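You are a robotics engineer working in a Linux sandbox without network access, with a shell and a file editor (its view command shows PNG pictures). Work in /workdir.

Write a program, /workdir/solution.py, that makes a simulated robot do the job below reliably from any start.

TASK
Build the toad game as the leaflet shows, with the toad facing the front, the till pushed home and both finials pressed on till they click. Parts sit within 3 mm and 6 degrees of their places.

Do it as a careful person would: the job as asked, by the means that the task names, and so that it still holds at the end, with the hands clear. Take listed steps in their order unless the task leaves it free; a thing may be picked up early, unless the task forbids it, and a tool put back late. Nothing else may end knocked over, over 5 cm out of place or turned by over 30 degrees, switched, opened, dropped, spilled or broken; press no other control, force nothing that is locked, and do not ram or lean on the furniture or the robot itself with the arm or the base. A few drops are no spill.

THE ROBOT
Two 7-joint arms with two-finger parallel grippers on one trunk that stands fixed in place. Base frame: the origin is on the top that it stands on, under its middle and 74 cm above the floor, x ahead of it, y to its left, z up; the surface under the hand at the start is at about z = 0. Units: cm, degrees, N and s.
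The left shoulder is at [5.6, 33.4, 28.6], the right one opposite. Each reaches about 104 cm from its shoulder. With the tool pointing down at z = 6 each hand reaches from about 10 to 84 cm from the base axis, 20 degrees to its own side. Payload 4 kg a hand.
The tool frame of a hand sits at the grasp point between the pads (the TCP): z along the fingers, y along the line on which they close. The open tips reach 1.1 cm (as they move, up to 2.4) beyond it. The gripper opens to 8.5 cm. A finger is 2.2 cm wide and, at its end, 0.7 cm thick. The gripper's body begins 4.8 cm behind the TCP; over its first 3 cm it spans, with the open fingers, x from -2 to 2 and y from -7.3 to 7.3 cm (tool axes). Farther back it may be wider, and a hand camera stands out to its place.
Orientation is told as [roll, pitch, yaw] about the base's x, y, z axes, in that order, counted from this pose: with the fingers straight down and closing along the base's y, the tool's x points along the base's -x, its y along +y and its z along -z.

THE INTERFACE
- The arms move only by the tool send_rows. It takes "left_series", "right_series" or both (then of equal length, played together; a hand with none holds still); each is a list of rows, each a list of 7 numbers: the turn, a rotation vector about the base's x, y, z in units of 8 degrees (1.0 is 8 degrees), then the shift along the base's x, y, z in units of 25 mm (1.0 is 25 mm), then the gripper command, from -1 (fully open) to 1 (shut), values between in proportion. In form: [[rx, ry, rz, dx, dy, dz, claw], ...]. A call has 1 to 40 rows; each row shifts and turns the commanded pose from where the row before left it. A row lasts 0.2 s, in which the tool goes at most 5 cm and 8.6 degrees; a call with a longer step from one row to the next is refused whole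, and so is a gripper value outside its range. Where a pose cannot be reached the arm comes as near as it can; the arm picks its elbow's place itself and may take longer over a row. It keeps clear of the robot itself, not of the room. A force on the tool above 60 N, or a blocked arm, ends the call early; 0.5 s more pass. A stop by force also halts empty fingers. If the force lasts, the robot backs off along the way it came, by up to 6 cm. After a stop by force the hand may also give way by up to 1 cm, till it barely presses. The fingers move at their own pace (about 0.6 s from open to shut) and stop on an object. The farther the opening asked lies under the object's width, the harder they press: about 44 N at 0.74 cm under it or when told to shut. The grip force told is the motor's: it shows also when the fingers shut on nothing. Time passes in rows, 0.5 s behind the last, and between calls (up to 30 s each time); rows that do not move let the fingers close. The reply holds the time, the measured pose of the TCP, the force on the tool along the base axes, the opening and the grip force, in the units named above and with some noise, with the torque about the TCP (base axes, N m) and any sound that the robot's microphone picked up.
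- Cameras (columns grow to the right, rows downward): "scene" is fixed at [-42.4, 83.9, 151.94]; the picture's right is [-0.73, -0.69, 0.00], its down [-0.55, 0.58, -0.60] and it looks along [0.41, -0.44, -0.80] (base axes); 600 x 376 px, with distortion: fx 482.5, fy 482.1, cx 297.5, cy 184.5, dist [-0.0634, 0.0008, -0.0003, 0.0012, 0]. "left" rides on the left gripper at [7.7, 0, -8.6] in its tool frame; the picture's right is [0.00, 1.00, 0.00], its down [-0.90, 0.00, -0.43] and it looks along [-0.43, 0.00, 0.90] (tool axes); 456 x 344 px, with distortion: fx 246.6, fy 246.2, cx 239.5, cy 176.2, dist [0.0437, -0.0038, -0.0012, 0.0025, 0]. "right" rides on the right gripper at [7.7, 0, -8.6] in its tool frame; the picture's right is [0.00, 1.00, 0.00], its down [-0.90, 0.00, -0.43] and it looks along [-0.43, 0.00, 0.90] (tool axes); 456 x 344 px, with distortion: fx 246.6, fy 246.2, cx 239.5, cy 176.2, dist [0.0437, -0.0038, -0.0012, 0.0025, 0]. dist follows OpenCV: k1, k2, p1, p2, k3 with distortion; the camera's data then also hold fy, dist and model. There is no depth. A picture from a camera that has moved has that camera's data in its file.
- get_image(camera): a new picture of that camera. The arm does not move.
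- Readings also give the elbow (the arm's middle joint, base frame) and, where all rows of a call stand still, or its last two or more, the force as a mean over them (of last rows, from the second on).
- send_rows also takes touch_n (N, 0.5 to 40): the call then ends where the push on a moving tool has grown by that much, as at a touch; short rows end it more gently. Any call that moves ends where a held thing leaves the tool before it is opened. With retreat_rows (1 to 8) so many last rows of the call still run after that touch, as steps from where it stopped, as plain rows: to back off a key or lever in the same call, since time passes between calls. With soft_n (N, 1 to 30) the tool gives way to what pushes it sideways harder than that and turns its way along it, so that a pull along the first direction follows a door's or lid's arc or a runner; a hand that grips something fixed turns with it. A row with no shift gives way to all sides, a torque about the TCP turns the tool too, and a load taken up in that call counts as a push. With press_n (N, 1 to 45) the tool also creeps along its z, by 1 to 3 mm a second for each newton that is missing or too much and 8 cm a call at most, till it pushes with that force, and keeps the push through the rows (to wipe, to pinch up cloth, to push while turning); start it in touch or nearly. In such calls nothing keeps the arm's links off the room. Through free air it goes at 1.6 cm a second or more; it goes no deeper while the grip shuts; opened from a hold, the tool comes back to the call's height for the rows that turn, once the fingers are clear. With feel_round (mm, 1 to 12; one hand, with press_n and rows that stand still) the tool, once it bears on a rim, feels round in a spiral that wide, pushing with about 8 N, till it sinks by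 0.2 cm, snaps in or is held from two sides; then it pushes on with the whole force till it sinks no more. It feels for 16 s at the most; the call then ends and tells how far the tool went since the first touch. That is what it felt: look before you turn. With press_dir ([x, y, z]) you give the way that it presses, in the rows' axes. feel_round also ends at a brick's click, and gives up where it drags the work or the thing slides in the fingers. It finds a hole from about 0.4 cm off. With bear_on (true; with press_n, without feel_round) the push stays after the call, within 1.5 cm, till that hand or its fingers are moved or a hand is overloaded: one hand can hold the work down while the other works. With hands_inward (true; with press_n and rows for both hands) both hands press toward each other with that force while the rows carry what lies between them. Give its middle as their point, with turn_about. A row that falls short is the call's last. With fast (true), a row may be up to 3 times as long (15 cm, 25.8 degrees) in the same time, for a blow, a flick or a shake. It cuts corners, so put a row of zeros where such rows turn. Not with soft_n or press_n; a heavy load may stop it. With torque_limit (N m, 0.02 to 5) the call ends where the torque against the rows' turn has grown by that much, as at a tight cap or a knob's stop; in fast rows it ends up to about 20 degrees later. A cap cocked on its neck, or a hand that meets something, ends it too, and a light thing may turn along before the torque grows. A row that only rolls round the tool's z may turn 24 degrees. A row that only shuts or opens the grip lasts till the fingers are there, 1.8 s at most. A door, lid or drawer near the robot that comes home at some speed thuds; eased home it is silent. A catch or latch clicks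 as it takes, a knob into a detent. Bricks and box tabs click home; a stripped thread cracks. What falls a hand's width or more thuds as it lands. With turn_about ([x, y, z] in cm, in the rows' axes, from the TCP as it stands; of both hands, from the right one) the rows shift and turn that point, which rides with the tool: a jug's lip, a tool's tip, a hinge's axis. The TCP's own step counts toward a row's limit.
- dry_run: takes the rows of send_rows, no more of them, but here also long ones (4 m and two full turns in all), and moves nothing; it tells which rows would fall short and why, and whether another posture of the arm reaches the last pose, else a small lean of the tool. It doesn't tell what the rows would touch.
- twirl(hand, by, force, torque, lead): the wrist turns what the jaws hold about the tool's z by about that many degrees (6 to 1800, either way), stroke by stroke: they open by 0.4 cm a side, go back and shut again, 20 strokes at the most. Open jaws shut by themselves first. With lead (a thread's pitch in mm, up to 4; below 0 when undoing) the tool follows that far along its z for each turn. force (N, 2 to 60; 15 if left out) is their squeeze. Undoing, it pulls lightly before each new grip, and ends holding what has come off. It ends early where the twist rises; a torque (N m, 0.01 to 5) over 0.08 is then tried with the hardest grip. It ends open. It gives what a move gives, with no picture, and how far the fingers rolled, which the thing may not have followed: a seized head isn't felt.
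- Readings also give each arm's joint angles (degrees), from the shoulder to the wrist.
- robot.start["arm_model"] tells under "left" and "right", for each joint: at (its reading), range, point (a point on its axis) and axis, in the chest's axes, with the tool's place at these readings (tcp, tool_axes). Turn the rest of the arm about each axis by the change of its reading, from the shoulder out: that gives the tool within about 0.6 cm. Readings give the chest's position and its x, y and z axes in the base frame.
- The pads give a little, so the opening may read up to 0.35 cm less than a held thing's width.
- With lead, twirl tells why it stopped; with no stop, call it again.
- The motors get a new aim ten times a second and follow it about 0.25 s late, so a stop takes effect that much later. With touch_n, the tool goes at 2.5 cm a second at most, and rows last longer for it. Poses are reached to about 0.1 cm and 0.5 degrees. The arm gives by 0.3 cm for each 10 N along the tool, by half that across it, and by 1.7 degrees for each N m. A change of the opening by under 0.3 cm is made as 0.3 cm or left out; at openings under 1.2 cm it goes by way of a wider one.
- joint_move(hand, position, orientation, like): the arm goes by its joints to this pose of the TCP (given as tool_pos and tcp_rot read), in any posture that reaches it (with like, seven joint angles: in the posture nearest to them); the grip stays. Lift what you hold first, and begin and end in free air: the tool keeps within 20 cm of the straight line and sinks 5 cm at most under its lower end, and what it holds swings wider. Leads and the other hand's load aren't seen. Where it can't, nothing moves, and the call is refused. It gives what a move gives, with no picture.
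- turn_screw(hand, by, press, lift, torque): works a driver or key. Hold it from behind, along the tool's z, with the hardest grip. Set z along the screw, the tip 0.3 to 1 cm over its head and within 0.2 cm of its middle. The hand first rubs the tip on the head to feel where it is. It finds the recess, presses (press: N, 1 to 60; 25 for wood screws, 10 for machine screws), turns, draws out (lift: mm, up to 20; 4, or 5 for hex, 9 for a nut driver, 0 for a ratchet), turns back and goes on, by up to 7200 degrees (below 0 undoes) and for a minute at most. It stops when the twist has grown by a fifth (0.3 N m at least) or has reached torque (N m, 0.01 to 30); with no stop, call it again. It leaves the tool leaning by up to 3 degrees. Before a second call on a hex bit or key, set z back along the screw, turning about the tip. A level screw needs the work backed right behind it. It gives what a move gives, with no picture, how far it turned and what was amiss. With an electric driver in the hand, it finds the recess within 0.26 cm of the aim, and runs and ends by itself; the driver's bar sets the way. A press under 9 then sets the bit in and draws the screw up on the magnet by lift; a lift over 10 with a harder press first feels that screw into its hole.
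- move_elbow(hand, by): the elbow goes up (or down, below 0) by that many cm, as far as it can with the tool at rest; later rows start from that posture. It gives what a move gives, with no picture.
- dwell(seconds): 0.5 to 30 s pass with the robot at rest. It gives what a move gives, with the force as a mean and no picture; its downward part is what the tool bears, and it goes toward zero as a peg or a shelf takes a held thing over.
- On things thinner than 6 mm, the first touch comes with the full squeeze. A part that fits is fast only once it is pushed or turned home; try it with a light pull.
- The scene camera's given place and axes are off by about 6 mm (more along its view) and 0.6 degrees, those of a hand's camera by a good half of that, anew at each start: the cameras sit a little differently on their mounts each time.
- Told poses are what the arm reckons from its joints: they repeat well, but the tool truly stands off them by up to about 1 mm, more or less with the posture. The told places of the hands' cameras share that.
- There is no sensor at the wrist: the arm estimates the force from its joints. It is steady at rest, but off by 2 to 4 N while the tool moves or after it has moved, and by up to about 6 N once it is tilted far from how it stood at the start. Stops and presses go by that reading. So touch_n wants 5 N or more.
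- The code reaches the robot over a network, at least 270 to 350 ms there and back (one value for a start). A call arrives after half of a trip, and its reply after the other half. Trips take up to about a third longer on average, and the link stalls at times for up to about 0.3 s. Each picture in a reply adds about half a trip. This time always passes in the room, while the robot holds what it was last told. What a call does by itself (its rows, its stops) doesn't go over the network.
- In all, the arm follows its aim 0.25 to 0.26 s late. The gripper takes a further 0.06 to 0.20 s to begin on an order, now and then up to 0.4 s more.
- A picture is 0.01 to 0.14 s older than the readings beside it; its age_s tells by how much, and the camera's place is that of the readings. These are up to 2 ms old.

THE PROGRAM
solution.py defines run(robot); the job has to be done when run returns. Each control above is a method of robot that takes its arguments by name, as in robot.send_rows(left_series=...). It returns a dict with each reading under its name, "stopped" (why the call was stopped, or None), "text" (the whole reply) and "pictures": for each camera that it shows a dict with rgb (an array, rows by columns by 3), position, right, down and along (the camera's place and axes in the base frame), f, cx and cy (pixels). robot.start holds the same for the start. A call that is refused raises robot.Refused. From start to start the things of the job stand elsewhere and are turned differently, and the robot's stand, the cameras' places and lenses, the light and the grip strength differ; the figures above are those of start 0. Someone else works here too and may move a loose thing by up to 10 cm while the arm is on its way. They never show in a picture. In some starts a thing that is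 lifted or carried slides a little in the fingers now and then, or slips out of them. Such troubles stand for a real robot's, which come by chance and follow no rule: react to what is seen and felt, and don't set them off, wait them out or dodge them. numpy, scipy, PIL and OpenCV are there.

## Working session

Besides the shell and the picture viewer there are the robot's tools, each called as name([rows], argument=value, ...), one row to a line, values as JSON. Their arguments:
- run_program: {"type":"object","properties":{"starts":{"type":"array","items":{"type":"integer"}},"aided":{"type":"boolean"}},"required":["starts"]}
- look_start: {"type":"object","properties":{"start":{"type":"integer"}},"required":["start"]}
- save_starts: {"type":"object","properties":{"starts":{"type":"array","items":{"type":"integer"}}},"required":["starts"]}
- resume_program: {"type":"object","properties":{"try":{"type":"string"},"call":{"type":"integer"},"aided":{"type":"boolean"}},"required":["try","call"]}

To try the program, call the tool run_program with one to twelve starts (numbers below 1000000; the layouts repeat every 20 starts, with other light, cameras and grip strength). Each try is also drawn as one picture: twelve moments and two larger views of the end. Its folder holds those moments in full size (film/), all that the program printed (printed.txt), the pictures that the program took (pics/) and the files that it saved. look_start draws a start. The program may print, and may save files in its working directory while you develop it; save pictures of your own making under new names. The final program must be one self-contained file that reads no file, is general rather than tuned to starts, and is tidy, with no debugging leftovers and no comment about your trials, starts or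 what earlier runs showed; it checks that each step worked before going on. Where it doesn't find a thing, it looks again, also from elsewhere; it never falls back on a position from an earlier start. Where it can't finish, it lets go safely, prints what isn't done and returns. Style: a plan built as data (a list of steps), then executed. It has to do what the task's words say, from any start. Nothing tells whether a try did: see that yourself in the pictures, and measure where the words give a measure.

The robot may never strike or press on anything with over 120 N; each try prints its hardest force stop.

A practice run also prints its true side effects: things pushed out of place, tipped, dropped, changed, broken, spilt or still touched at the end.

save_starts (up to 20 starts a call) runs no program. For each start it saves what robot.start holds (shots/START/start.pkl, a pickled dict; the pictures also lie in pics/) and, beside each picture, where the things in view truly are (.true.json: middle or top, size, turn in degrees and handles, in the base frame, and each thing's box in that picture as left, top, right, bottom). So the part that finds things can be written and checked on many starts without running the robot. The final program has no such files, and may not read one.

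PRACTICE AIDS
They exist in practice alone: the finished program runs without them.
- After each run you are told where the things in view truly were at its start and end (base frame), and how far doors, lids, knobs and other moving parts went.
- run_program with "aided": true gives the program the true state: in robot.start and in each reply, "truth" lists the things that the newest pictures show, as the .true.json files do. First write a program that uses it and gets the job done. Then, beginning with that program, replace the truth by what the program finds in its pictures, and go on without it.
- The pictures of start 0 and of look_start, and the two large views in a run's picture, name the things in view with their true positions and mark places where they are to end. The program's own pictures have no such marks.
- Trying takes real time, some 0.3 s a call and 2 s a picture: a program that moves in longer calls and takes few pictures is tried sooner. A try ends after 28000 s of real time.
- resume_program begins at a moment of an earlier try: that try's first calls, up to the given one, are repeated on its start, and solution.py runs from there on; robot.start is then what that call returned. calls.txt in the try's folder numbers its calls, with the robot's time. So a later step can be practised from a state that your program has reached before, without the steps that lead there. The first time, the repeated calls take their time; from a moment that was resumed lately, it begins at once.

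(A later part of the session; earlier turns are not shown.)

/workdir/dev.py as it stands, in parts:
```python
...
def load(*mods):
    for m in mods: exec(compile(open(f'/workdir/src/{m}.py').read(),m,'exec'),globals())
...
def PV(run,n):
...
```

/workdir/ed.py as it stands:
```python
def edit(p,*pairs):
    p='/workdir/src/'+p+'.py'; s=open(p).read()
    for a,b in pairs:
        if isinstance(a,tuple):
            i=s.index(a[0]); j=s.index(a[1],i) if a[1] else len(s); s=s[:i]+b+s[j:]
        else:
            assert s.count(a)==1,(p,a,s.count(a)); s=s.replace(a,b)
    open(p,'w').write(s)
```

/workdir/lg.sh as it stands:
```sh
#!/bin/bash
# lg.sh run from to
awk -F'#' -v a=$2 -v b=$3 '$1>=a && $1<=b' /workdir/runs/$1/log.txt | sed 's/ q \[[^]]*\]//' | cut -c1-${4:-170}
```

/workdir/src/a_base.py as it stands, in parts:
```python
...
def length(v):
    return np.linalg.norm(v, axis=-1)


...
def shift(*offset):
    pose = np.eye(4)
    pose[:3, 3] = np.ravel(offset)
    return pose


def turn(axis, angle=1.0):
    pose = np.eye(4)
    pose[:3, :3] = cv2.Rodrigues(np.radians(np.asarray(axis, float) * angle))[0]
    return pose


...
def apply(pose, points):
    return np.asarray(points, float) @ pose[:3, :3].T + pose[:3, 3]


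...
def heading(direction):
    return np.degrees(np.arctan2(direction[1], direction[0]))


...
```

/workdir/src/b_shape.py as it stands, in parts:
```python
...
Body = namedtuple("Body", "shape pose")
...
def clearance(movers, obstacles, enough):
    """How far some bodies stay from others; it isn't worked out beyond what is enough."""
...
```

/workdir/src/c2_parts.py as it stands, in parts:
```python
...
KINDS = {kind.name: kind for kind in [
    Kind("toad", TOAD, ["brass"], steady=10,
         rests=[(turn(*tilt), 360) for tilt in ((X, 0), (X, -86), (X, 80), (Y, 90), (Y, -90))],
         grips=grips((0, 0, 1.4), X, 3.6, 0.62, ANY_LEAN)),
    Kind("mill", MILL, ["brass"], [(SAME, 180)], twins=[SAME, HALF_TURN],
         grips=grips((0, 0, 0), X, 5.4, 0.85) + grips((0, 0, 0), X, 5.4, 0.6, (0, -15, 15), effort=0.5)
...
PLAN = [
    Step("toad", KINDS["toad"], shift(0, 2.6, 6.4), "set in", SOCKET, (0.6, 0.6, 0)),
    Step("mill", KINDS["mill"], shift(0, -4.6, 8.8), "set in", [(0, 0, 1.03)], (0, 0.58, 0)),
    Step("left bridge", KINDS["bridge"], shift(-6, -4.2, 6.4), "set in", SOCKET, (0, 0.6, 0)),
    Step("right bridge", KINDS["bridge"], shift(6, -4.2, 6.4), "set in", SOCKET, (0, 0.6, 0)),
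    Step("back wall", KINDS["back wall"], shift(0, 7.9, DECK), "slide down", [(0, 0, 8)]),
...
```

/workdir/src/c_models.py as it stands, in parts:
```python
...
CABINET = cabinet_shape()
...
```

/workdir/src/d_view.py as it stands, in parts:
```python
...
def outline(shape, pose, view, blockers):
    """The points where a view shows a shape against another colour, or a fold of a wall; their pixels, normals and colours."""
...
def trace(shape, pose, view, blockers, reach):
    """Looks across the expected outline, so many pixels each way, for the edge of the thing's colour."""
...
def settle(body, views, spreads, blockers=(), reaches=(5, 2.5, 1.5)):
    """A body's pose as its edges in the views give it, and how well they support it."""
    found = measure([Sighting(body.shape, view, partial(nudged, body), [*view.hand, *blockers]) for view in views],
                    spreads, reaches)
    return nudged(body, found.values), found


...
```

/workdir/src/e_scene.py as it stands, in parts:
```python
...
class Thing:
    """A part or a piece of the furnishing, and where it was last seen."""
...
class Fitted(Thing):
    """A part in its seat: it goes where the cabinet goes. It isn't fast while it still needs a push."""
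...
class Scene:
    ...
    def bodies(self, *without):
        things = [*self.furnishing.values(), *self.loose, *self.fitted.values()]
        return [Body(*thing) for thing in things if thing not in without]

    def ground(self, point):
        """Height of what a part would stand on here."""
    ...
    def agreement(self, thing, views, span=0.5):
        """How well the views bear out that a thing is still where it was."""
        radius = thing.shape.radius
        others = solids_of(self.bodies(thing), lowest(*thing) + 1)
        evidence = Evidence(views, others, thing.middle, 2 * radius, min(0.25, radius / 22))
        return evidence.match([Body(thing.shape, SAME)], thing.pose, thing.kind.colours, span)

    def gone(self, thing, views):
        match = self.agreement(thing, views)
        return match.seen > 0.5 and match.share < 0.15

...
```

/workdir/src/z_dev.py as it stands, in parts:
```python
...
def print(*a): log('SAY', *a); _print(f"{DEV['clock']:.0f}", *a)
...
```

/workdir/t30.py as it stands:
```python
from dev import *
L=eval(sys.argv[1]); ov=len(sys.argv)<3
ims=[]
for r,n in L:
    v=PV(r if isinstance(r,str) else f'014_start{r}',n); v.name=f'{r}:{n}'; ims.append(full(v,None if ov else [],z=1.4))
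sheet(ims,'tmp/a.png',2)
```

```bash
cd /workdir; grep -H -B3 -A1 "slipped" runs/01*/log.txt | sed 's/ q \[[^]]*\]//' | cut -c6-190; grep -H "LANDED\|FALLEN" runs/01*/log.txt | cut -c6-220; python - <<'E'
import pickle,glob,numpy as np
# which things moved while not held
for run in sorted(glob.glob('runs/01[234]_*')):
    last={}; out=[]
    for f in sorted(glob.glob(run+'/v*.pkl')):
        d=pickle.load(open(f,'rb'))
        for t in d['truth']:
            n=t['name']
            if n in('toad game cabinet','toad game leaflet','wall board rack','brass parts board','brass toad','brass mill','score till','back wall'):
                c=np.array(t['centre'])
                if n in last and np.linalg.norm(c-last[n][0])>1.2 and abs(c[2]-last[n][0][2])<1.5 and c[2]<(8 if 'cabinet' in n else 20 if 'leaf' in n else 5.2): out.append(f"{n}@{f[-7:-4]} {last[n][0]}->{c} t{t['tilt']}")
                last[n]=(c,)
    print(run[5:],out)
E
```

```text
011_start0/log.txt-295#152 LOOK 32 l pick_up<fetch true-est [-0.02 -0.01 0.00] tilt 0/0.2 yaw 0.0/-0.6
011_start0/log.txt-295#152    held back wall moved [-0.28 0.11 0.11] [-0.0 0.9 0.1] sup 0.75 true-est [0.07 0.07 -0.09] tilt 0/0.9 yaw 0.0/-0.6 (0.4s)
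011_start0/log.txt-298#153 l transit<slide_down 29 [35.82 38.44 23.95] e [-10.57 -32.22 0.05] 155.2 F [0 1 0] g 0.0  heard: thud stopped in row 9 (left hand): the held thing left the to
011_start0/log.txt:298#153 SAY back wall: the back wall slipped out of the fingers
011_start0/log.txt-300#154 l transit<view 5 [32.26 40.43 25.46] e [-0.01 -0.05 -0.06] 0.2 F [2 0 0] g 8.48 

012_start0/log.txt-672#359 LOOK 67 l pick_up<fetch true-est [0.07 0.07 0.03] tilt 0/0.1 yaw 180.0/179.3
012_start0/log.txt-672#359    held till moved [0.04 0.00 0.14] [-0.0 -0.6 -0.0] sup 0.52 true-est [0.07 0.03 -0.11] tilt 0/0.4 yaw 180.0/179.3 (0.9s)
012_start0/log.txt-677#360 l transit<slide_in 16 [28.70 9.57 21.93] e [3.06 21.75 0.07] 2.5 F [1 -1 1] g 0.0  heard: thud stopped in row 10 (left hand): the held thing left the tool; th
012_start0/log.txt:677#360 SAY till: the till slipped out of the fingers
012_start0/log.txt-680#361 l transit<view 13 [28.44 5.52 28.58] e [0.03 -0.02 -0.08] 0.3 F [0 2 -1] g 8.48 

012_start0/log.txt-815#423 l transit<view 13 [32.04 -12.14 38.02] e [-0.04 0.14 -0.02] 0.4 F [1 0 -1] g 1.6 
012_start0/log.txt-815#424 LOOK 90 l view<find_cabinet true-est [0.04 -0.05 0.27] tilt 5/2.1 yaw 180.0/-179.9
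012_start0/log.txt-817#425 l transit<view 13 [32.08 -12.09 38.01] e [-0.08 0.09 -0.01] 67.5 F [0 0 1] g 0.0  heard: thud stopped in row 4 (left hand): the held thing left the tool; the 
012_start0/log.txt:817#425 SAY till: the till slipped out of the fingers
012_start0/log.txt-820#426 l transit<view 7 [30.28 13.81 38.00] e [-0.05 -0.02 0.00] 0.4 F [-0 0 1] g 8.53 

012_start1/log.txt-353#185 LOOK 39 l pick_up<fetch true-est [-0.06 -0.13 0.04] tilt 0/0.2 yaw 1.0/1.0
012_start1/log.txt-353#185    held side wall moved [-0.01 -0.01 0.19] [0.1 0.4 -0.0] sup 0.38 true-est [-0.00 -0.13 -0.16] tilt 0/0.6 yaw 1.0/1.1 (0.6s)
012_start1/log.txt-357#186 l transit<slide_down 18 [33.72 24.31 23.95] e [-6.42 -12.15 0.05] 69.5 F [0 -0 -0] g 0.0  heard: thud stopped in row 9 (left hand): the held thing left the to
012_start1/log.txt:357#186 SAY left side wall: the side wall slipped out of the fingers
012_start1/log.txt-358#187 l transit<view 4 [32.09 23.55 24.99] e [0.03 0.06 0.01] 0.4 F [-1 -1 -1] g 8.47 

013_start17/log.txt-113#35 LOOK 12 r pick_up<fetch true-est [-0.15 -0.00 0.04] tilt 0/0.2 yaw -90.0/-89.7
013_start17/log.txt-113#35    held till moved [0.03 -0.02 0.17] [0.1 1.9 -0.1] sup 0.53 true-est [-0.17 0.08 -0.14] tilt 0/1.8 yaw -90.0/-89.7 (1.3s)
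013_start17/log.txt-118#36 r transit<set_down 7 [36.33 -49.39 11.98] e [-0.03 0.05 0.02] 0.4 F [-0 0 1] g 0.0  stopped in row 7 (right hand): the held thing left the tool; the commanded
013_start17/log.txt:118#36 SAY till: the till slipped out of the fingers
013_start17/log.txt-120#37 r transit<view 7 [34.97 -48.04 25.01] e [0.05 -0.00 -0.01] 0.1 F [-2 0 -1] g 8.47 

013_start4/log.txt-230#84 r transit<set_down 5 [51.02 4.88 9.29] e [-0.05 -0.55 -1.69] 0.9 F [-6 0 26] g 1.6 
013_start4/log.txt-230#84 SAY till: the right hand didn't get where it was sent
013_start4/log.txt-232#85 r transit<slide_in 32 [50.94 4.43 22.28] e [-19.77 15.91 1.72] 172.8 F [-2 1 2] g 0.0  stopped in row 6 (right hand): the held thing left the tool; the command
013_start4/log.txt:232#85 SAY till: the till slipped out of the fingers
013_start4/log.txt-236#86 r transit<view 13 [50.88 8.08 25.05] e [0.06 0.02 -0.05] 0.3 F [0 0 -0] g 8.5 

014_start22/log.txt-634#335 r set_fingers<pick_up 1 [37.29 -12.60 3.69] e [-0.05 -0.01 -0.05] 0.3 F [0 -0 3] g 2.42 
014_start22/log.txt-636#336 r pick_up<fetch 4 [37.24 -12.62 6.18] e [0.02 0.02 -0.01] 0.4 F [-1 -2 -1] g 2.42 
014_start22/log.txt-638#337 r pick_up<fetch 4 [37.20 -12.59 11.11] e [0.05 -0.02 0.06] 0.3 F [-1 -1 -1] g 0.0  stopped in row 4 (right hand): the held thing left the tool; the commanded
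014_start22/log.txt:638#337 SAY right finial: the finial slipped out of the fingers
014_start22/log.txt-638#337 FALLEN finial [37.3 -12.4 9.1]
014_start22/log.txt:638#337 FALLEN finial [37.3 -12.4 9.1]
014_start22/log.txt:661#345 LANDED [('brass finial', [38.8, -9.1, 2.6], 13, 121.0), ('brass finial', [35.3, 8.1, 16.6], 0, -165.0)]
014_start29/log.txt:1016#486 FALLEN till [50.9 8.0 8.2]
014_start29/log.txt:1035#494 LANDED [('score till', [50.9, 0.9, 1.7], 3, -1.0)]
014_start30/log.txt:596#289 FALLEN toad [31.0 -3.2 9.1]
014_start30/log.txt:616#297 LANDED [('brass toad', [30.9, -3.0, 9.1], 0, 173.0)]
014_start30/log.txt:664#316 FALLEN toad [31.2 -2.3 9.7]
014_start30/log.txt:684#324 LANDED [('brass toad', [30.9, -3.0, 9.1], 0, 173.0)]
014_start30/log.txt:732#343 FALLEN toad [31.1 -2.2 9.7]
014_start30/log.txt:751#351 LANDED [('brass toad', [30.9, -3.0, 9.1], 0, 173.0)]
012_start0 []
012_start1 []
012_start4 ['score till@100 [ 35.1 -44.1   1.5]->[ 31.3 -49.6   1.5] t0']
013_start0 ['score till@019 [31.  24.7  3.3]->[30.7 21.   3.2] t0']
013_start17 ['score till@020 [19.3 -0.5  3.3]->[22.7 -0.8  3.2] t2']
013_start4 ['score till@022 [30.5 14.8  3.4]->[30.1 11.2  3.2] t1', 'score till@035 [30.4 14.8  3.3]->[30.  11.2  3.3] t1']
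013_start6 []
014_start21 ['score till@065 [38.3 -0.3  3.3]->[38.   3.3  3.1] t0']
014_start22 ['score till@086 [23.4 26.5  3.3]->[23.8 23.   3.3] t1']
014_start23 []
014_start26 []
014_start27 []
014_start29 ['score till@086 [ 33.  -11.2   3.3]->[32.6 -7.5  3.2] t1']
014_start30 []
014_start32 []
014_start34 ['score till@080 [27.7  9.8  3.3]->[28.6  6.2  3.3] t0']
014_start36 ['score till@069 [28.8 13.6  3.3]->[28.8 10.1  3.3] t2']
014_start38 []
014_start39 []
```

```bash
cd /workdir; cat > t35.py <<'E'
from dev import *
rows=pickle.load(open('tmp/pix.pkl','rb'))
for run in sorted({r[0] for r in rows}):
    out=run
    for walls in (0,3):
        R=[r for r in rows if r[0]==run and r[2]==walls and (r[3]=='cream').sum()>30]
        if not R: continue
        out+=f' | w{walls}'
        for name in 'cream','table','tray','brass','dark','red','green':
            v=np.concatenate([r[5][r[3]==name][:,1]/np.percentile(r[5][r[3]=='cream'][:,1],80) for r in R])
            if len(v)>10: out+=f' {name[:3]} '+'/'.join(f'{x:.2f}'[1:] if x<1 else f'{x:.1f}' for x in np.percentile(v,(10,90)))
    print(out)
E
python t35.py; python t30.py "[(29,84),(29,87),(30,58),(22,88)]" x
```

```text
012_start0 | w0 cre .38/1.1 tab .08/.25 tra .12/.69 bra .05/.59 dar .00/.01 red .01/.09 gre .02/.31 | w3 cre .19/1.1 tab .15/.53 tra .52/1.4 bra .08/1.3 dar .00/.01 red .03/.31 gre .09/.58
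012_start1 | w0 cre .43/1.1 tab .08/.31 tra .13/.68 bra .06/.62 dar .00/.01 red .01/.10 gre .03/.30
012_start4 | w0 cre .44/1.1 tab .10/.30 tra .14/.63 bra .06/.45 dar .00/.01 red .01/.07 gre .02/.33 | w3 cre .23/1.1 tab .14/.72 tra .52/1.3 bra .07/.77 dar .00/.01 red .02/.33 gre .07/.63
014_start21 | w0 cre .50/1.1 tab .10/.37 tra .13/.72 bra .07/.79 dar .00/.02 red .01/.18 gre .02/.28 | w3 cre .25/1.1 tab .23/.85 tra .73/2.0 bra .07/.94 red .04/.25 gre .08/.82
014_start22 | w0 cre .51/1.1 tab .08/.24 tra .07/.63 bra .05/.81 dar .00/.03 red .00/.09 gre .06/.32 | w3 cre .51/1.1 tab .12/.85 tra .31/2.0 bra .05/.64 red .01/.43 gre .09/.32
014_start23 | w0 cre .42/1.1 tab .09/.25 tra .14/.56 bra .08/.47 dar .00/.01 red .01/.14 gre .02/.20
014_start26 | w0 cre .35/1.2 tab .08/.69 tra .15/.56 bra .03/.43 dar .00/.00 red .08/.35 gre .04/.37
014_start27 | w0 cre .30/1.1 tab .07/.50 tra .12/.67 bra .06/.44 dar .00/.04 red .01/.06 gre .03/.37 | w3 cre .18/1.3 tab .11/.67 tra .34/2.0 bra .06/1.1 red .02/.27 gre .07/.62
014_start29 | w0 cre .48/1.1 tab .08/.34 tra .13/.65 bra .07/.65 dar .00/.01 red .02/.17 gre .02/.32 | w3 cre .30/1.2 tab .29/.99 tra .65/2.4 bra .10/1.1 dar .00/.01 red .03/.47 gre .15/.70
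014_start30 | w0 cre .42/1.1 tab .06/.32 tra .12/.62 bra .05/.59 dar .00/.01 red .01/.07 gre .04/.36 | w3 cre .10/1.2 tab .11/.68 tra .43/1.7 bra .06/.97 dar .00/.00 red .01/.27 gre .05/1.4
014_start32 | w0 cre .49/1.1 tab .11/.28 tra .17/.54 bra .07/.72 dar .00/.06 red .01/.09 gre .04/.37 | w3 cre .34/1.3 tab .17/.43 tra .57/1.3 bra .06/.98 red .04/.22 gre .15/.49
014_start34 | w0 cre .33/1.1 tab .06/.37 tra .13/.66 bra .05/.50 dar .00/.02 red .01/.06 gre .04/.31 | w3 cre .21/1.1 tab .13/.59 tra .32/1.1 bra .04/.59 red .02/.18 gre .10/.44
014_start36 | w0 cre .31/1.1 tab .10/.40 tra .19/.87 bra .06/.68 dar .00/.00 red .01/.12 gre .02/.35 | w3 cre .16/1.1 tab .13/.50 tra .29/1.3 bra .05/.48 red .02/.14 gre .05/.51
014_start38 | w0 cre .47/1.1 tab .10/.38 tra .12/.58 bra .09/.64 dar .00/.11 red .01/.08 gre .03/.33
014_start39 | w0 cre .32/1.1 tab .03/.16 tra .11/1.0 bra .05/.35 dar .00/.00 red .00/.03 gre .01/.22
```

View /workdir/tmp/a.png

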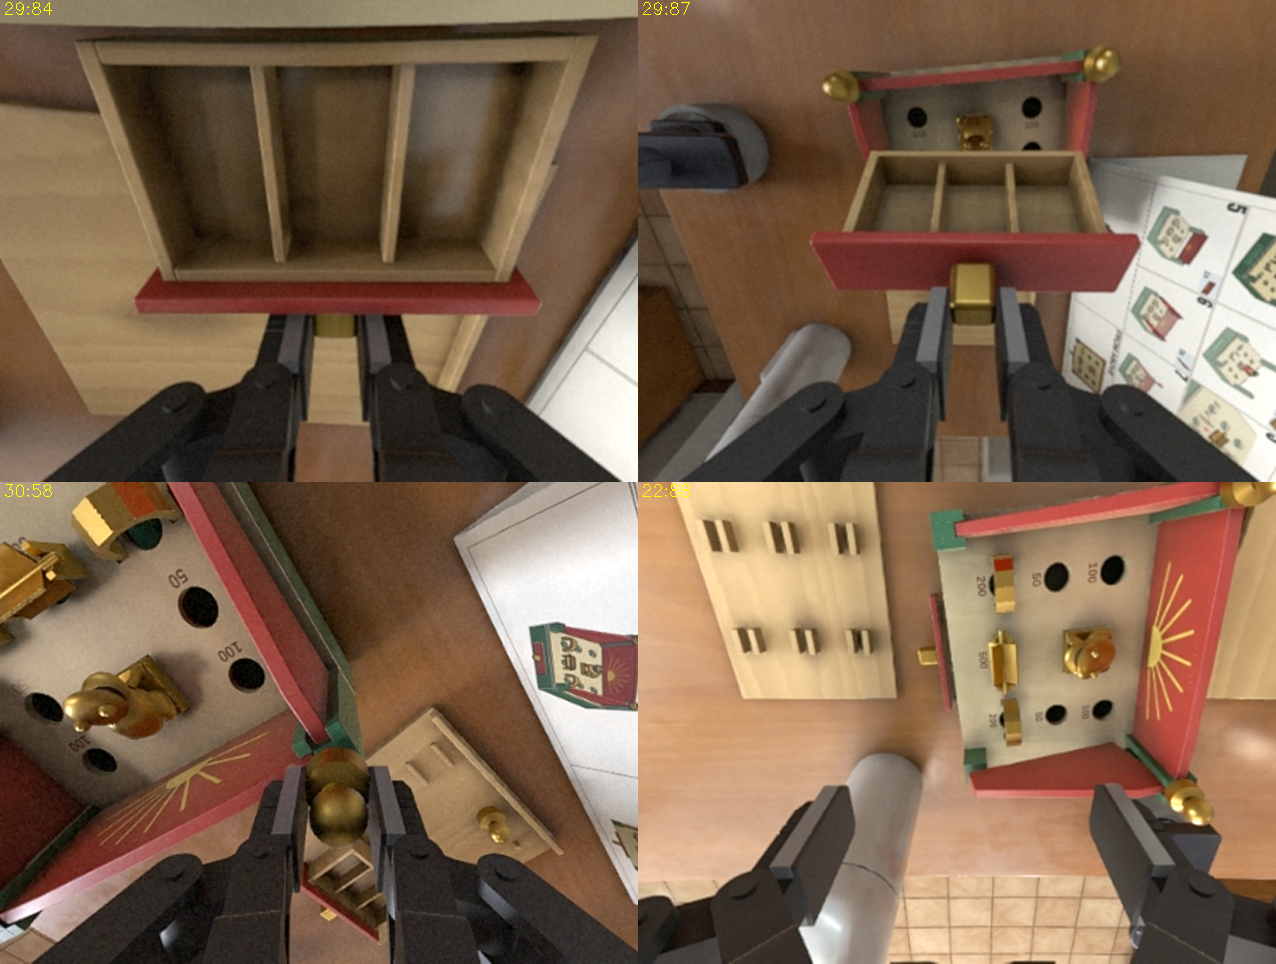

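```bash
cd /workdir; cat > t36.py <<'E'
# cabinet tracking offline
from dev import *
from multiprocessing import Pool
def index():
    L=[]
    for run in sorted(glob.glob('runs/014_*')+glob.glob('runs/012_*')):
        for f in sorted(glob.glob(run+'/v*.pkl')):
            d=pickle.load(open(f,'rb')); L.append((run[5:],int(f[-7:-4]),d['where'],len(d['fitted']),d['held'] and d['held'][0]))
    return L
if not os.path.exists('tmp/index.pkl'): pickle.dump(index(),open('tmp/index.pkl','wb'))
IDX=pickle.load(open('tmp/index.pkl','rb'))
def one(e):
    run,n,where,nf,held=e; v=PV(run,n); sc=v.scene; cab=sc.furnishing['cabinet']
    t=[t for t in v.d['truth'] if 'cabinet' in t['name']]
    if not t: return None
    t=t[0]; bl=sc.bodies(cab)
    pose,f=settle(cab,[v],(0.3,0.3,0,0,0,1.5),bl,(7,3,1.5))
    tr=trace(CABINET,pose,v,v.hand+bl,1.5); col=outline(CABINET,pose,v,v.hand+bl)[3]
    per={c:(int((col==c).sum()),float(tr.weights[col==c].mean())) for c in set(col)}
    # a false start, 4 cm off
    pf,ff=settle(Body(CABINET,shift(3,-2.6,0)@cab.pose@turn(Z,12)),[v],(0.3,0.3,0,0,0,1.5),bl,(7,3,1.5))
    return e,f.support,ff.support,apply(pose,CABINET.middle)[:2]-t['centre'][:2],(heading(pose[:3,0])-t['yaw']+180)%360-180,per,f.doubts
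if __name__=='__main__':
    E=[e for e in IDX if e[2].startswith(('sight','deliver','slide_in','make_room')) and e[1]%2==0 and not(e[0].endswith('29') and e[1]>85)]
    R=[r for r in Pool(2).map(one,E) if r]; pickle.dump(R,open('tmp/cab.pkl','wb'))
    for lo,hi in (0,3),(4,5),(6,6),(7,8),(9,10):
        S=[r for r in R if lo<=r[0][3]<=hi]; s=np.array([r[1] for r in S]); e=np.array([length(r[3]) for r in S])
        print(lo,hi,len(S),'sup',np.percentile(s,(0,5,50)).round(2),'false',np.percentile([r[2] for r in S],(50,95,100)).round(2),'err',np.percentile(e,(50,90,100)).round(2),
          {c:(int(np.mean([r[5].get(c,(0,0))[0] for r in S])),round(np.mean([r[5][c][1] for r in S if c in r[5]]),2)) for c in('rim','cream','green','brass')})
    for r in sorted(R,key=lambda r:-length(r[3]))[:8]: print(r[0],round(r[1],2),r[3].round(2),round(r[4],1),r[6][[0,1,5]].round(3))
E
time OMP_NUM_THREADS=1 python t36.py
```

```text
0 3 94 sup [0.63 0.74 0.95] false [0.05 0.09 0.12] err [0.12 0.22 0.28] {'rim': (128, np.float64(1.04)), 'cream': (102, np.float64(1.0)), 'green': (156, np.float64(0.92)), 'brass': (37, np.float64(0.83))}
4 5 109 sup [0.4  0.48 0.67] false [0.05 0.08 0.08] err [0.15 0.23 0.3 ] {'rim': (130, np.float64(0.72)), 'cream': (49, np.float64(0.91)), 'green': (104, np.float64(0.64)), 'brass': (35, np.float64(0.84))}
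6 6 50 sup [0.4  0.42 0.61] false [0.06 0.09 0.1 ] err [0.14 0.21 0.28] {'rim': (144, np.float64(0.57)), 'cream': (52, np.float64(0.8)), 'green': (114, np.float64(0.62)), 'brass': (34, np.float64(0.86))}
7 8 25 sup [0.26 0.37 0.54] false [0.05 0.13 0.15] err [0.11 0.23 0.25] {'rim': (101, np.float64(0.42)), 'cream': (29, np.float64(0.59)), 'green': (150, np.float64(0.7)), 'brass': (22, np.float64(0.76))}
9 10 17 sup [0.42 0.48 0.83] false [0.05 0.26 0.42] err [0.08 0.19 0.21] {'rim': (32, np.float64(0.35)), 'cream': (30, np.float64(0.8)), 'green': (63, np.float64(0.87)), 'brass': (9, np.float64(0.69))}
('014_start22', 38, 'sight<thread', 5, 'side wall') 0.69 [-0.21 -0.21] -0.3 [0.012 0.01  0.064]
('014_start22', 40, 'sight<thread', 5, 'side wall') 0.61 [-0.19 -0.22] -0.3 [0.01  0.009 0.051]
('014_start38', 32, 'sight<slide_down', 4, 'back wall') 0.58 [-0.08  0.27] 0.3 [0.007 0.006 0.04 ]
('014_start38', 30, 'sight<thread', 4, 'back wall') 0.77 [-0.11  0.26] 0.3 [0.011 0.011 0.066]
('014_start39', 14, 'deliver<advance', 1, None) 0.82 [ 0.24 -0.16] -0.1 [0.01  0.011 0.062]
('014_start22', 48, 'sight<slide_down', 6, 'side wall') 0.6 [-0.18 -0.21] 0.5 [0.012 0.014 0.079]
('014_start27', 42, 'deliver<advance', 6, None) 0.51 [-0.1  -0.26] 0.4 [0.015 0.012 0.077]
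('014_start30', 24, 'deliver<advance', 3, None) 0.83 [ 0.23 -0.13] -0.2 [0.012 0.011 0.074]
real	0m23.874s
user	0m41.788s
sys	0m0.456s
```

```bash
cd /workdir; cp -r src src_014; python - <<'E'
from ed import edit
edit('d_view',('''        chance["cream"] = chance["rim"] = chance["cream"] * (1 - chance["dark"])
''','''        chance["cream"] = chance["cream"] * (1 - chance["dark"])
        total = self.light.sum(2)
        chance["rim"] = 1 / (1 + (0.35 * cv2.dilate(cv2.blur(total, (3, 3)), np.ones((11, 11), np.uint8)) / total) ** 4)
'''))
E
time OMP_NUM_THREADS=1 python t36.py | sed 's/np.float64//g'
```

```text
0 3 94 sup [0.65 0.76 0.95] false [0.05 0.09 0.12] err [0.12 0.22 0.28] {'rim': (128, (1.06)), 'cream': (102, (1.0)), 'green': (156, (0.92)), 'brass': (37, (0.84))}
4 5 109 sup [0.55 0.6  0.77] false [0.05 0.07 0.08] err [0.16 0.23 0.3 ] {'rim': (130, (0.9)), 'cream': (49, (0.91)), 'green': (104, (0.64)), 'brass': (35, (0.84))}
6 6 50 sup [0.44 0.51 0.72] false [0.06 0.08 0.1 ] err [0.14 0.22 0.28] {'rim': (144, (0.86)), 'cream': (52, (0.79)), 'green': (114, (0.63)), 'brass': (34, (0.85))}
7 8 25 sup [0.45 0.6  0.68] false [0.05 0.11 0.12] err [0.12 0.23 0.26] {'rim': (101, (0.83)), 'cream': (29, (0.59)), 'green': (150, (0.7)), 'brass': (22, (0.77))}
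9 10 17 sup [0.49 0.49 0.83] false [0.04 0.26 0.42] err [0.09 0.19 0.22] {'rim': (32, (0.67)), 'cream': (30, (0.8)), 'green': (63, (0.87)), 'brass': (9, (0.69))}
('014_start22', 38, 'sight<thread', 5, 'side wall') 0.81 [-0.21 -0.21] -0.2 [0.011 0.01  0.065]
('014_start22', 40, 'sight<thread', 5, 'side wall') 0.76 [-0.19 -0.22] -0.3 [0.01  0.009 0.056]
('014_start38', 32, 'sight<slide_down', 4, 'back wall') 0.65 [-0.08  0.28] 0.3 [0.007 0.006 0.042]
('014_start39', 14, 'deliver<advance', 1, None) 0.82 [ 0.24 -0.16] -0.1 [0.01  0.011 0.062]
('014_start22', 48, 'sight<slide_down', 6, 'side wall') 0.73 [-0.19 -0.21] 0.5 [0.012 0.013 0.085]
('014_start38', 30, 'sight<thread', 4, 'back wall') 0.78 [-0.11  0.26] 0.3 [0.011 0.011 0.066]
('014_start27', 42, 'deliver<advance', 6, None) 0.72 [-0.08 -0.25] 0.4 [0.014 0.012 0.079]
('014_start30', 24, 'deliver<advance', 3, None) 0.85 [ 0.23 -0.12] -0.2 [0.012 0.011 0.074]
real	0m23.123s
user	0m44.588s
sys	0m0.249s
```

```bash
cd /workdir; cat > t37.py <<'E'
# presence of parts
from t36 import *
def feats(sc,p,v):
    m=sc.agreement(p,[v])
    pose,f=settle(p,[v],(0.15,0.15,0.05,0,0,3),sc.bodies(p),(3,1.5))
    n=len(outline(p.shape,p.pose,v,v.hand+sc.bodies(p))[0])
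    return m.share,m.seen,f.support,n
def one(e):
    run,n,where,nf,held=e; v=PV(run,n); sc=v.scene; out=[]; rng=np.random.default_rng(n)
    tr=v.d['truth']
    def there(p): return any(p.kind.name in t['name'].replace('toad game','') and length(p.middle-t['centre'])<.6 for t in tr)
    for p in [*sc.loose,*sc.fitted.values()]:
        if there(p) and sc.agreement(p,[v]).seen>.5: out.append((e,p.kind.name,isinstance(p,Fitted),1,*feats(sc,p,v)))
    for st in PLAN:
        if st.name not in sc.fitted and len(sc.fitted)>=PLAN.index(st)-2:
            p=Fitted(st.kind,st.seat,sc.furnishing['cabinet'])
            if not there(p) and sc.agreement(p,[v]).seen>.5: out.append((e,p.kind.name,True,0,*feats(sc,p,v)))
    for q in sc.loose[:]:
        a=rng.uniform(0,6.3); p=Thing(q.kind,shift(7*np.cos(a),7*np.sin(a),0)@q.pose)
        if clearance([Body(*p)],[Body(*o) for o in sc.loose],1)>.5 and sc.ground(p.middle)<1 and sc.agreement(p,[v]).seen>.5: out.append((e,p.kind.name,False,0,*feats(sc,p,v)))
    return out
if __name__=='__main__':
    E=[e for e in IDX if e[2].startswith(('deliver','pick_up','view<views_round','view<explore')) and not e[4] and e[1]>10 and not(e[0].endswith('29') and e[1]>85)]
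    print(len(E)); R=sum(Pool(2).map(one,E),[]); pickle.dump(R,open('tmp/gone.pkl','wb'))
    for fitted in 0,1:
      for k in KINDS:
        o=f'{k:10s} fitted={fitted}'
        for pos,q in (1,(0,3,20)),(0,(80,97,100)):
            S=np.array([r[4:] for r in R if r[1]==k and r[2]==fitted and r[3]==pos])
            if len(S): o+=f' | {"+" if pos else "-"}{len(S):3d} share {np.percentile(S[:,0],q).round(2)} sup {np.percentile(S[:,2],q).round(2)}'
        print(o)
E
time OMP_NUM_THREADS=1 python t37.py
```

```text
414
toad       fitted=0 | + 21 share [0.05 0.11 0.59] sup [0.32 0.36 0.55] | - 13 share [-0.74 -0.72 -0.71] sup [0.02 0.03 0.03]
mill       fitted=0 | + 40 share [0.38 0.51 0.79] sup [0.28 0.37 0.54] | - 16 share [-0.71 -0.67 -0.65] sup [0.03 0.03 0.03]
bridge     fitted=0 | +137 share [0.18 0.43 0.67] sup [0.41 0.5  0.8 ] | - 61 share [-0.73 -0.69 -0.63] sup [0.02 0.02 0.03]
back wall  fitted=0 | + 18 share [0.39 0.44 0.59] sup [0.67 0.68 0.7 ] | -  1 share [-0.75 -0.75 -0.75] sup [0.02 0.02 0.02]
side wall  fitted=0 | +133 share [0.24 0.36 0.51] sup [0.29 0.35 0.57] | - 65 share [-0.75 -0.74 -0.73] sup [0.03 0.1  0.15]
finial     fitted=0 | +306 share [0.12 0.58 0.82] sup [0.2  0.42 0.7 ] | -155 share [-0.73 -0.68 -0.57] sup [0.02 0.03 0.07]
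till       fitted=0 | +187 share [0.54 0.61 0.66] sup [0.37 0.42 0.52]
toad       fitted=1 | +132 share [-0.    0.23  0.44] sup [0.14 0.31 0.42]
mill       fitted=1 | +148 share [-0.33  0.03  0.63] sup [0.2  0.39 0.63] | - 15 share [-0.68 -0.66 -0.66] sup [0.03 0.03 0.03]
bridge     fitted=1 | +236 share [0.1  0.23 0.4 ] sup [0.39 0.47 0.65] | - 72 share [-0.74 -0.73 -0.68] sup [0.03 0.08 0.11]
back wall  fitted=1 | +119 share [0.31 0.38 0.58] sup [0.53 0.56 0.69] | - 24 share [-0.75 -0.54 -0.29] sup [0.02 0.04 0.04]
side wall  fitted=1 | +131 share [0.51 0.71 0.89] sup [0.41 0.51 0.66] | - 58 share [-0.75 -0.74 -0.7 ] sup [0.02 0.03 0.03]
finial     fitted=1 | + 53 share [0.45 0.55 0.69] sup [0.44 0.46 0.62] | - 66 share [-0.62 -0.48 -0.45] sup [0.03 0.03 0.08]
till       fitted=1 | +  6 share [0.56 0.57 0.58] sup [0.69 0.7  0.75] | -  1 share [-0.04 -0.04 -0.04] sup [0.08 0.08 0.08]
real	1m7.045s
user	2m2.427s
sys	0m0.390s
```

```bash
cd /workdir; python - <<'E'
from ed import edit
edit('d_view',('''(0.5, -1.3), (0.9, -2.2)], 0.12)''','''(0.5, -1.3), (0.9, -2.2), (0.9, -1.45), (1.4, -1.2)], 0.12)'''))
E
cat >> t37.py <<'E'
    for w in 1,2,3:
        P=sorted((r[4]+w*r[6],r[1],r[0][:2]) for r in R if r[3]); N=sorted((r[4]+w*r[6],r[1],r[0][:2]) for r in R if not r[3])
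        print(w,[(round(float(a),2),b,c) for a,b,c in P[:4]],[(round(float(a),2),b) for a,b,c in N[-4:]])
E
time OMP_NUM_THREADS=1 python t37.py
```

```text
414
toad       fitted=0 | + 21 share [0.18 0.22 0.59] sup [0.37 0.41 0.55] | - 13 share [-0.74 -0.71 -0.7 ] sup [0.02 0.03 0.03]
mill       fitted=0 | + 40 share [0.38 0.51 0.79] sup [0.28 0.37 0.54] | - 16 share [-0.71 -0.65 -0.65] sup [0.03 0.03 0.03]
bridge     fitted=0 | +137 share [0.18 0.47 0.68] sup [0.44 0.56 0.81] | - 61 share [-0.73 -0.69 -0.63] sup [0.02 0.02 0.03]
back wall  fitted=0 | + 18 share [0.39 0.44 0.58] sup [0.67 0.68 0.7 ] | -  1 share [-0.75 -0.75 -0.75] sup [0.02 0.02 0.02]
side wall  fitted=0 | +133 share [0.24 0.36 0.51] sup [0.29 0.35 0.56] | - 65 share [-0.75 -0.74 -0.73] sup [0.03 0.09 0.15]
finial     fitted=0 | +306 share [0.12 0.58 0.82] sup [0.2  0.43 0.71] | -155 share [-0.73 -0.68 -0.57] sup [0.02 0.03 0.07]
till       fitted=0 | +187 share [0.54 0.61 0.66] sup [0.37 0.42 0.52]
toad       fitted=1 | +132 share [-0.    0.39  0.52] sup [0.14 0.37 0.44]
mill       fitted=1 | +148 share [-0.32  0.05  0.64] sup [0.2  0.41 0.65] | - 15 share [-0.68 -0.66 -0.66] sup [0.03 0.03 0.03]
bridge     fitted=1 | +236 share [0.24 0.3  0.44] sup [0.46 0.5  0.67] | - 72 share [-0.74 -0.73 -0.68] sup [0.03 0.08 0.11]
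back wall  fitted=1 | +119 share [0.31 0.38 0.58] sup [0.53 0.56 0.7 ] | - 24 share [-0.75 -0.54 -0.29] sup [0.02 0.04 0.04]
side wall  fitted=1 | +131 share [0.51 0.71 0.89] sup [0.41 0.51 0.66] | - 58 share [-0.75 -0.74 -0.7 ] sup [0.02 0.03 0.03]
finial     fitted=1 | + 53 share [0.51 0.61 0.72] sup [0.46 0.5  0.63] | - 66 share [-0.62 -0.48 -0.45] sup [0.03 0.03 0.08]
till       fitted=1 | +  6 share [0.56 0.57 0.59] sup [0.71 0.71 0.75] | -  1 share [-0.04 -0.04 -0.04] sup [0.09 0.09 0.09]
1 [(0.02, 'mill', ('014_start30', 74)), (0.12, 'mill', ('014_start30', 65)), (0.14, 'toad', ('014_start29', 58)), (0.32, 'finial', ('014_start29', 64))] [(-0.46, 'finial'), (-0.43, 'finial'), (-0.24, 'back wall'), (0.05, 'till')]
2 [(0.28, 'toad', ('014_start29', 58)), (0.32, 'mill', ('014_start30', 65)), (0.37, 'mill', ('014_start30', 74)), (0.51, 'finial', ('014_start29', 64))] [(-0.42, 'finial'), (-0.41, 'finial'), (-0.2, 'back wall'), (0.14, 'till')]
3 [(0.42, 'toad', ('014_start29', 58)), (0.52, 'mill', ('014_start30', 65)), (0.71, 'mill', ('014_start30', 74)), (0.71, 'finial', ('014_start29', 64))] [(-0.35, 'finial'), (-0.31, 'side wall'), (-0.16, 'back wall'), (0.23, 'till')]
real	1m11.682s
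user	2m10.449s
sys	0m0.554s
```

```bash
cd /workdir; for s in 23 26 39; do ./lg.sh 014_start$s 0 125 220 | grep -v " transit<\| measure [bfmtsc]" | head -30; done; python t30.py "[(23,1),(23,2),(26,9),(26,10),(39,9),(39,10)]"
```

```text
1#2 LOOK 1 r view<survey 
4#4 LOOK 2 l view<survey 
4#4    find_furnishing cabinet [36.5 8.6 7.9] 
24#8 LOOK 3 l view<calibrate 
28#10 LOOK 4 l view<calibrate 
28#10    find_furnishing board [34.6 -17.0 1.0] 
28#10    find_furnishing rack False 
28#10    find_furnishing leaflet [72.2 -20.0 13.2] 
43#12 JOINT_MOVE right [37 7 34] [35 31 -29 77 15 76 26]
44#14 LOOK 5 r view<calibrate 
49#16 LOOK 6 r view<calibrate 
49#16    find_furnishing board [34.6 -16.8 1.0] 
49#16    find_furnishing rack False 
49#16    find_furnishing leaflet [60.4 -26.6 13.2] 
53#19 LOOK 7 r view<explore 
60#22 LOOK 8 r view<explore 
60#22    find_parts till[26.0 -15.6 2.3]/0 toad[36.2 -10.9 3.5]/0 mill[42.7 -10.9 1.9]/0 bridge[35.3 -25.4 2.7]/0 bridge[36.9 -18.1 2.7]/0 finial[42.0 -18.0 1.9]/101 finial[43.2 -23.9 2.4]/0 (4.3s)
72#25 LOOK 9 r view<explore 
79#28 LOOK 10 r view<explore 
79#28    find_parts till[26.1 -15.5 2.3]/0 toad[36.3 -10.9 3.5]/0 mill[42.6 -10.9 1.9]/0 bridge[35.3 -25.4 2.7]/0 bridge[36.8 -18.1 2.7]/0 finial[42.0 -17.9 1.8]/98 finial[43.1 -24.0 2.4]/0 
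86#31 LOOK 11 r view<explore 
93#34 LOOK 12 r view<explore 
93#34    find_parts till[26.1 -15.5 2.3]/0 toad[36.3 -10.9 3.5]/0 mill[42.6 -10.9 1.9]/0 bridge[35.3 -25.4 2.7]/0 bridge[36.8 -18.1 2.7]/0 finial[42.0 -17.9 1.8]/98 finial[43.1 -24.0 2.4]/0 
109#39 LOOK 13 l view<explore 
115#42 LOOK 14 l view<explore 
115#42    find_parts till[26.1 -15.5 2.3]/0 toad[36.3 -10.9 3.5]/0 mill[42.6 -10.9 1.9]/0 bridge[35.3 -25.4 2.7]/0 bridge[36.8 -18.1 2.7]/0 finial[42.0 -17.9 1.8]/98 finial[43.1 -24.0 2.4]/0 back wall[32.9 38.2 0.4]/90 s
123#45 LOOK 15 l pick_up<fetch 
125#46 l set_fingers<pick_up 1 [36.43 -10.91 11.94] e [-0.02 0.00 -0.06] 0.4 F [1 2 0] g 5.24 
2#2 LOOK 1 r view<survey 
5#4 LOOK 2 l view<survey 
5#4    find_furnishing cabinet [32.1 9.3 7.9] 
25#8 LOOK 3 l view<calibrate 
29#10 LOOK 4 l view<calibrate 
29#10    find_furnishing board [35.4 -22.9 1.0] 
29#10    find_furnishing rack [34.1 28.9 1.1] 
29#10    find_furnishing leaflet [61.5 -24.4 13.2] 
33#12 LOOK 5 l view<explore 
38#14 LOOK 6 l view<explore 
38#14    find_parts back wall[34.2 34.5 5.0]/0 side wall[34.3 23.5 4.6]/0 side wall[34.2 29.1 4.6]/0 (1.1s)
52#16 JOINT_MOVE right [32 7 34] [38 28 -29 82 14 73 21]
53#18 LOOK 7 r view<calibrate 
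57#20 LOOK 8 r view<calibrate 
57#20    find_furnishing board [35.5 -22.6 1.0] 
57#20    find_furnishing rack [34.2 28.9 1.1] 
57#20    find_furnishing leaflet [61.8 -24.2 13.2] 
61#22 LOOK 9 r view<explore 
66#24 LOOK 10 r view<explore 
66#24    find_parts back wall[34.2 34.5 5.0]/0 side wall[34.3 23.5 4.6]/0 side wall[34.2 29.0 4.6]/0 till[29.1 -21.9 2.3]/0 toad[37.6 -16.8 3.5]/0 mill[44.0 -17.4 1.9]/0 bridge[37.1 -25.9 1.5]/90 finial[43.4 -30.4 2.4]/0
73#26 LOOK 11 r pick_up<fetch 
75#27 r set_fingers<pick_up 1 [37.74 -16.74 11.86] e [0.03 -0.01 0.00] 0.5 F [-2 -1 1] g 5.18 
76#28 r close_in<pick_up 3 [37.85 -16.83 8.90] e [-0.04 0.03 -0.05] 0.5 F [-1 0 2] g 5.18 
77#29 r close_in<pick_up 2 [37.85 -16.84 8.87] e [-0.04 0.04 -0.02] 0.3 F [-2 0 1] g 5.18 
78#30 r close_in<pick_up 2 [37.79 -16.78 8.83] e [0.02 -0.02 0.02] 0.3 F [-1 -1 2] g 5.25 
80#31 r close_in<pick_up 2 [37.81 -16.83 8.90] e [-0.00 0.03 -0.05] 0.4 F [-2 -1 2] g 5.18 
83#32 r feel<pick_up 10 [37.81 -16.80 3.90] e [-0.00 -0.00 -0.00] 0.4 F [-0 -1 2] g 5.18 
84#33 r set_fingers<pick_up 1 [37.80 -16.79 3.87] e [0.01 -0.01 0.03] 0.4 F [-0 -0 2] g 3.58 
86#34 r pick_up<fetch 4 [37.74 -16.83 6.36] e [0.06 0.03 0.02] 0.4 F [-2 1 -4] g 3.58 
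88#35 r pick_up<fetch 4 [37.78 -16.82 11.36] e [-0.01 0.01 0.01] 0.4 F [-3 -2 -2] g 3.58 
17#2 JOINT_MOVE right [34 -22 42] [-95 -35 -61 86 -32 109 -152]
18#4 LOOK 1 r view<survey 
22#6 LOOK 2 l view<survey 
22#6    find_furnishing cabinet [25.3 -5.3 7.9] 
41#10 JOINT_MOVE left [25 -7 34] [22 48 -86 87 48 89 163]
42#12 LOOK 3 l view<calibrate 
51#14 LOOK 4 l view<calibrate 
51#14    find_furnishing board [35.1 -31.9 1.0] 
51#14    find_furnishing rack [34.0 18.9 1.1] 
51#14    find_furnishing leaflet [60.1 -30.9 13.2] 
56#16 LOOK 5 l view<explore 
60#18 LOOK 6 l view<explore 
60#18    find_parts back wall[33.9 24.4 5.0]/0 side wall[33.9 13.3 4.6]/0 side wall[33.9 18.8 4.6]/0 (1.5s)
74#20 JOINT_MOVE right [26 -8 34] [25 7 -30 110 4 65 34]
75#22 LOOK 7 r view<calibrate 
79#24 LOOK 8 r view<calibrate 
79#24    find_furnishing board [35.4 -32.2 1.0] 
79#24    find_furnishing rack [34.0 18.9 1.1] 
79#24    find_furnishing leaflet [59.6 -31.2 13.2] 
84#26 LOOK 9 r view<explore 
90#28 LOOK 10 r view<explore 
90#28    find_parts back wall[34.0 24.4 5.0]/0 side wall[34.0 13.4 4.6]/0 side wall[33.9 18.9 4.6]/0 till[28.9 -31.8 2.3]/0 toad[37.1 -26.2 3.5]/0 mill[43.6 -26.5 1.9]/0 bridge[37.4 -35.8 1.5]/90 finial[42.9 -32.9 1.9]/1
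101#30 LOOK 11 r pick_up<fetch 
103#31 r set_fingers<pick_up 1 [37.49 -26.17 11.93] e [-0.09 0.00 -0.04] 0.2 F [-0 1 -0] g 5.24 
105#32 r close_in<pick_up 3 [37.36 -26.29 8.88] e [-0.05 0.02 -0.03] 0.4 F [-0 -0 0] g 5.21 
106#33 r close_in<pick_up 2 [37.35 -26.27 8.85] e [-0.04 0.00 -0.00] 0.3 F [0 -0 0] g 5.21 
109#34 r feel<pick_up 10 [37.36 -26.25 3.81] e [-0.05 -0.02 0.09] 0.3 F [0 1 1] g 5.21 
110#35 r set_fingers<pick_up 1 [37.37 -26.25 3.84] e [-0.04 -0.01 0.01] 0.3 F [0 1 1] g 3.6 
112#36 r pick_up<fetch 4 [37.30 -26.25 6.40] e [0.05 -0.00 -0.05] 0.2 F [0 -1 -5] g 3.6 
114#37 r pick_up<fetch 4 [37.30 -26.29 11.37] e [0.03 0.04 0.00] 0.2 F [1 0 -4] g 3.6 
```

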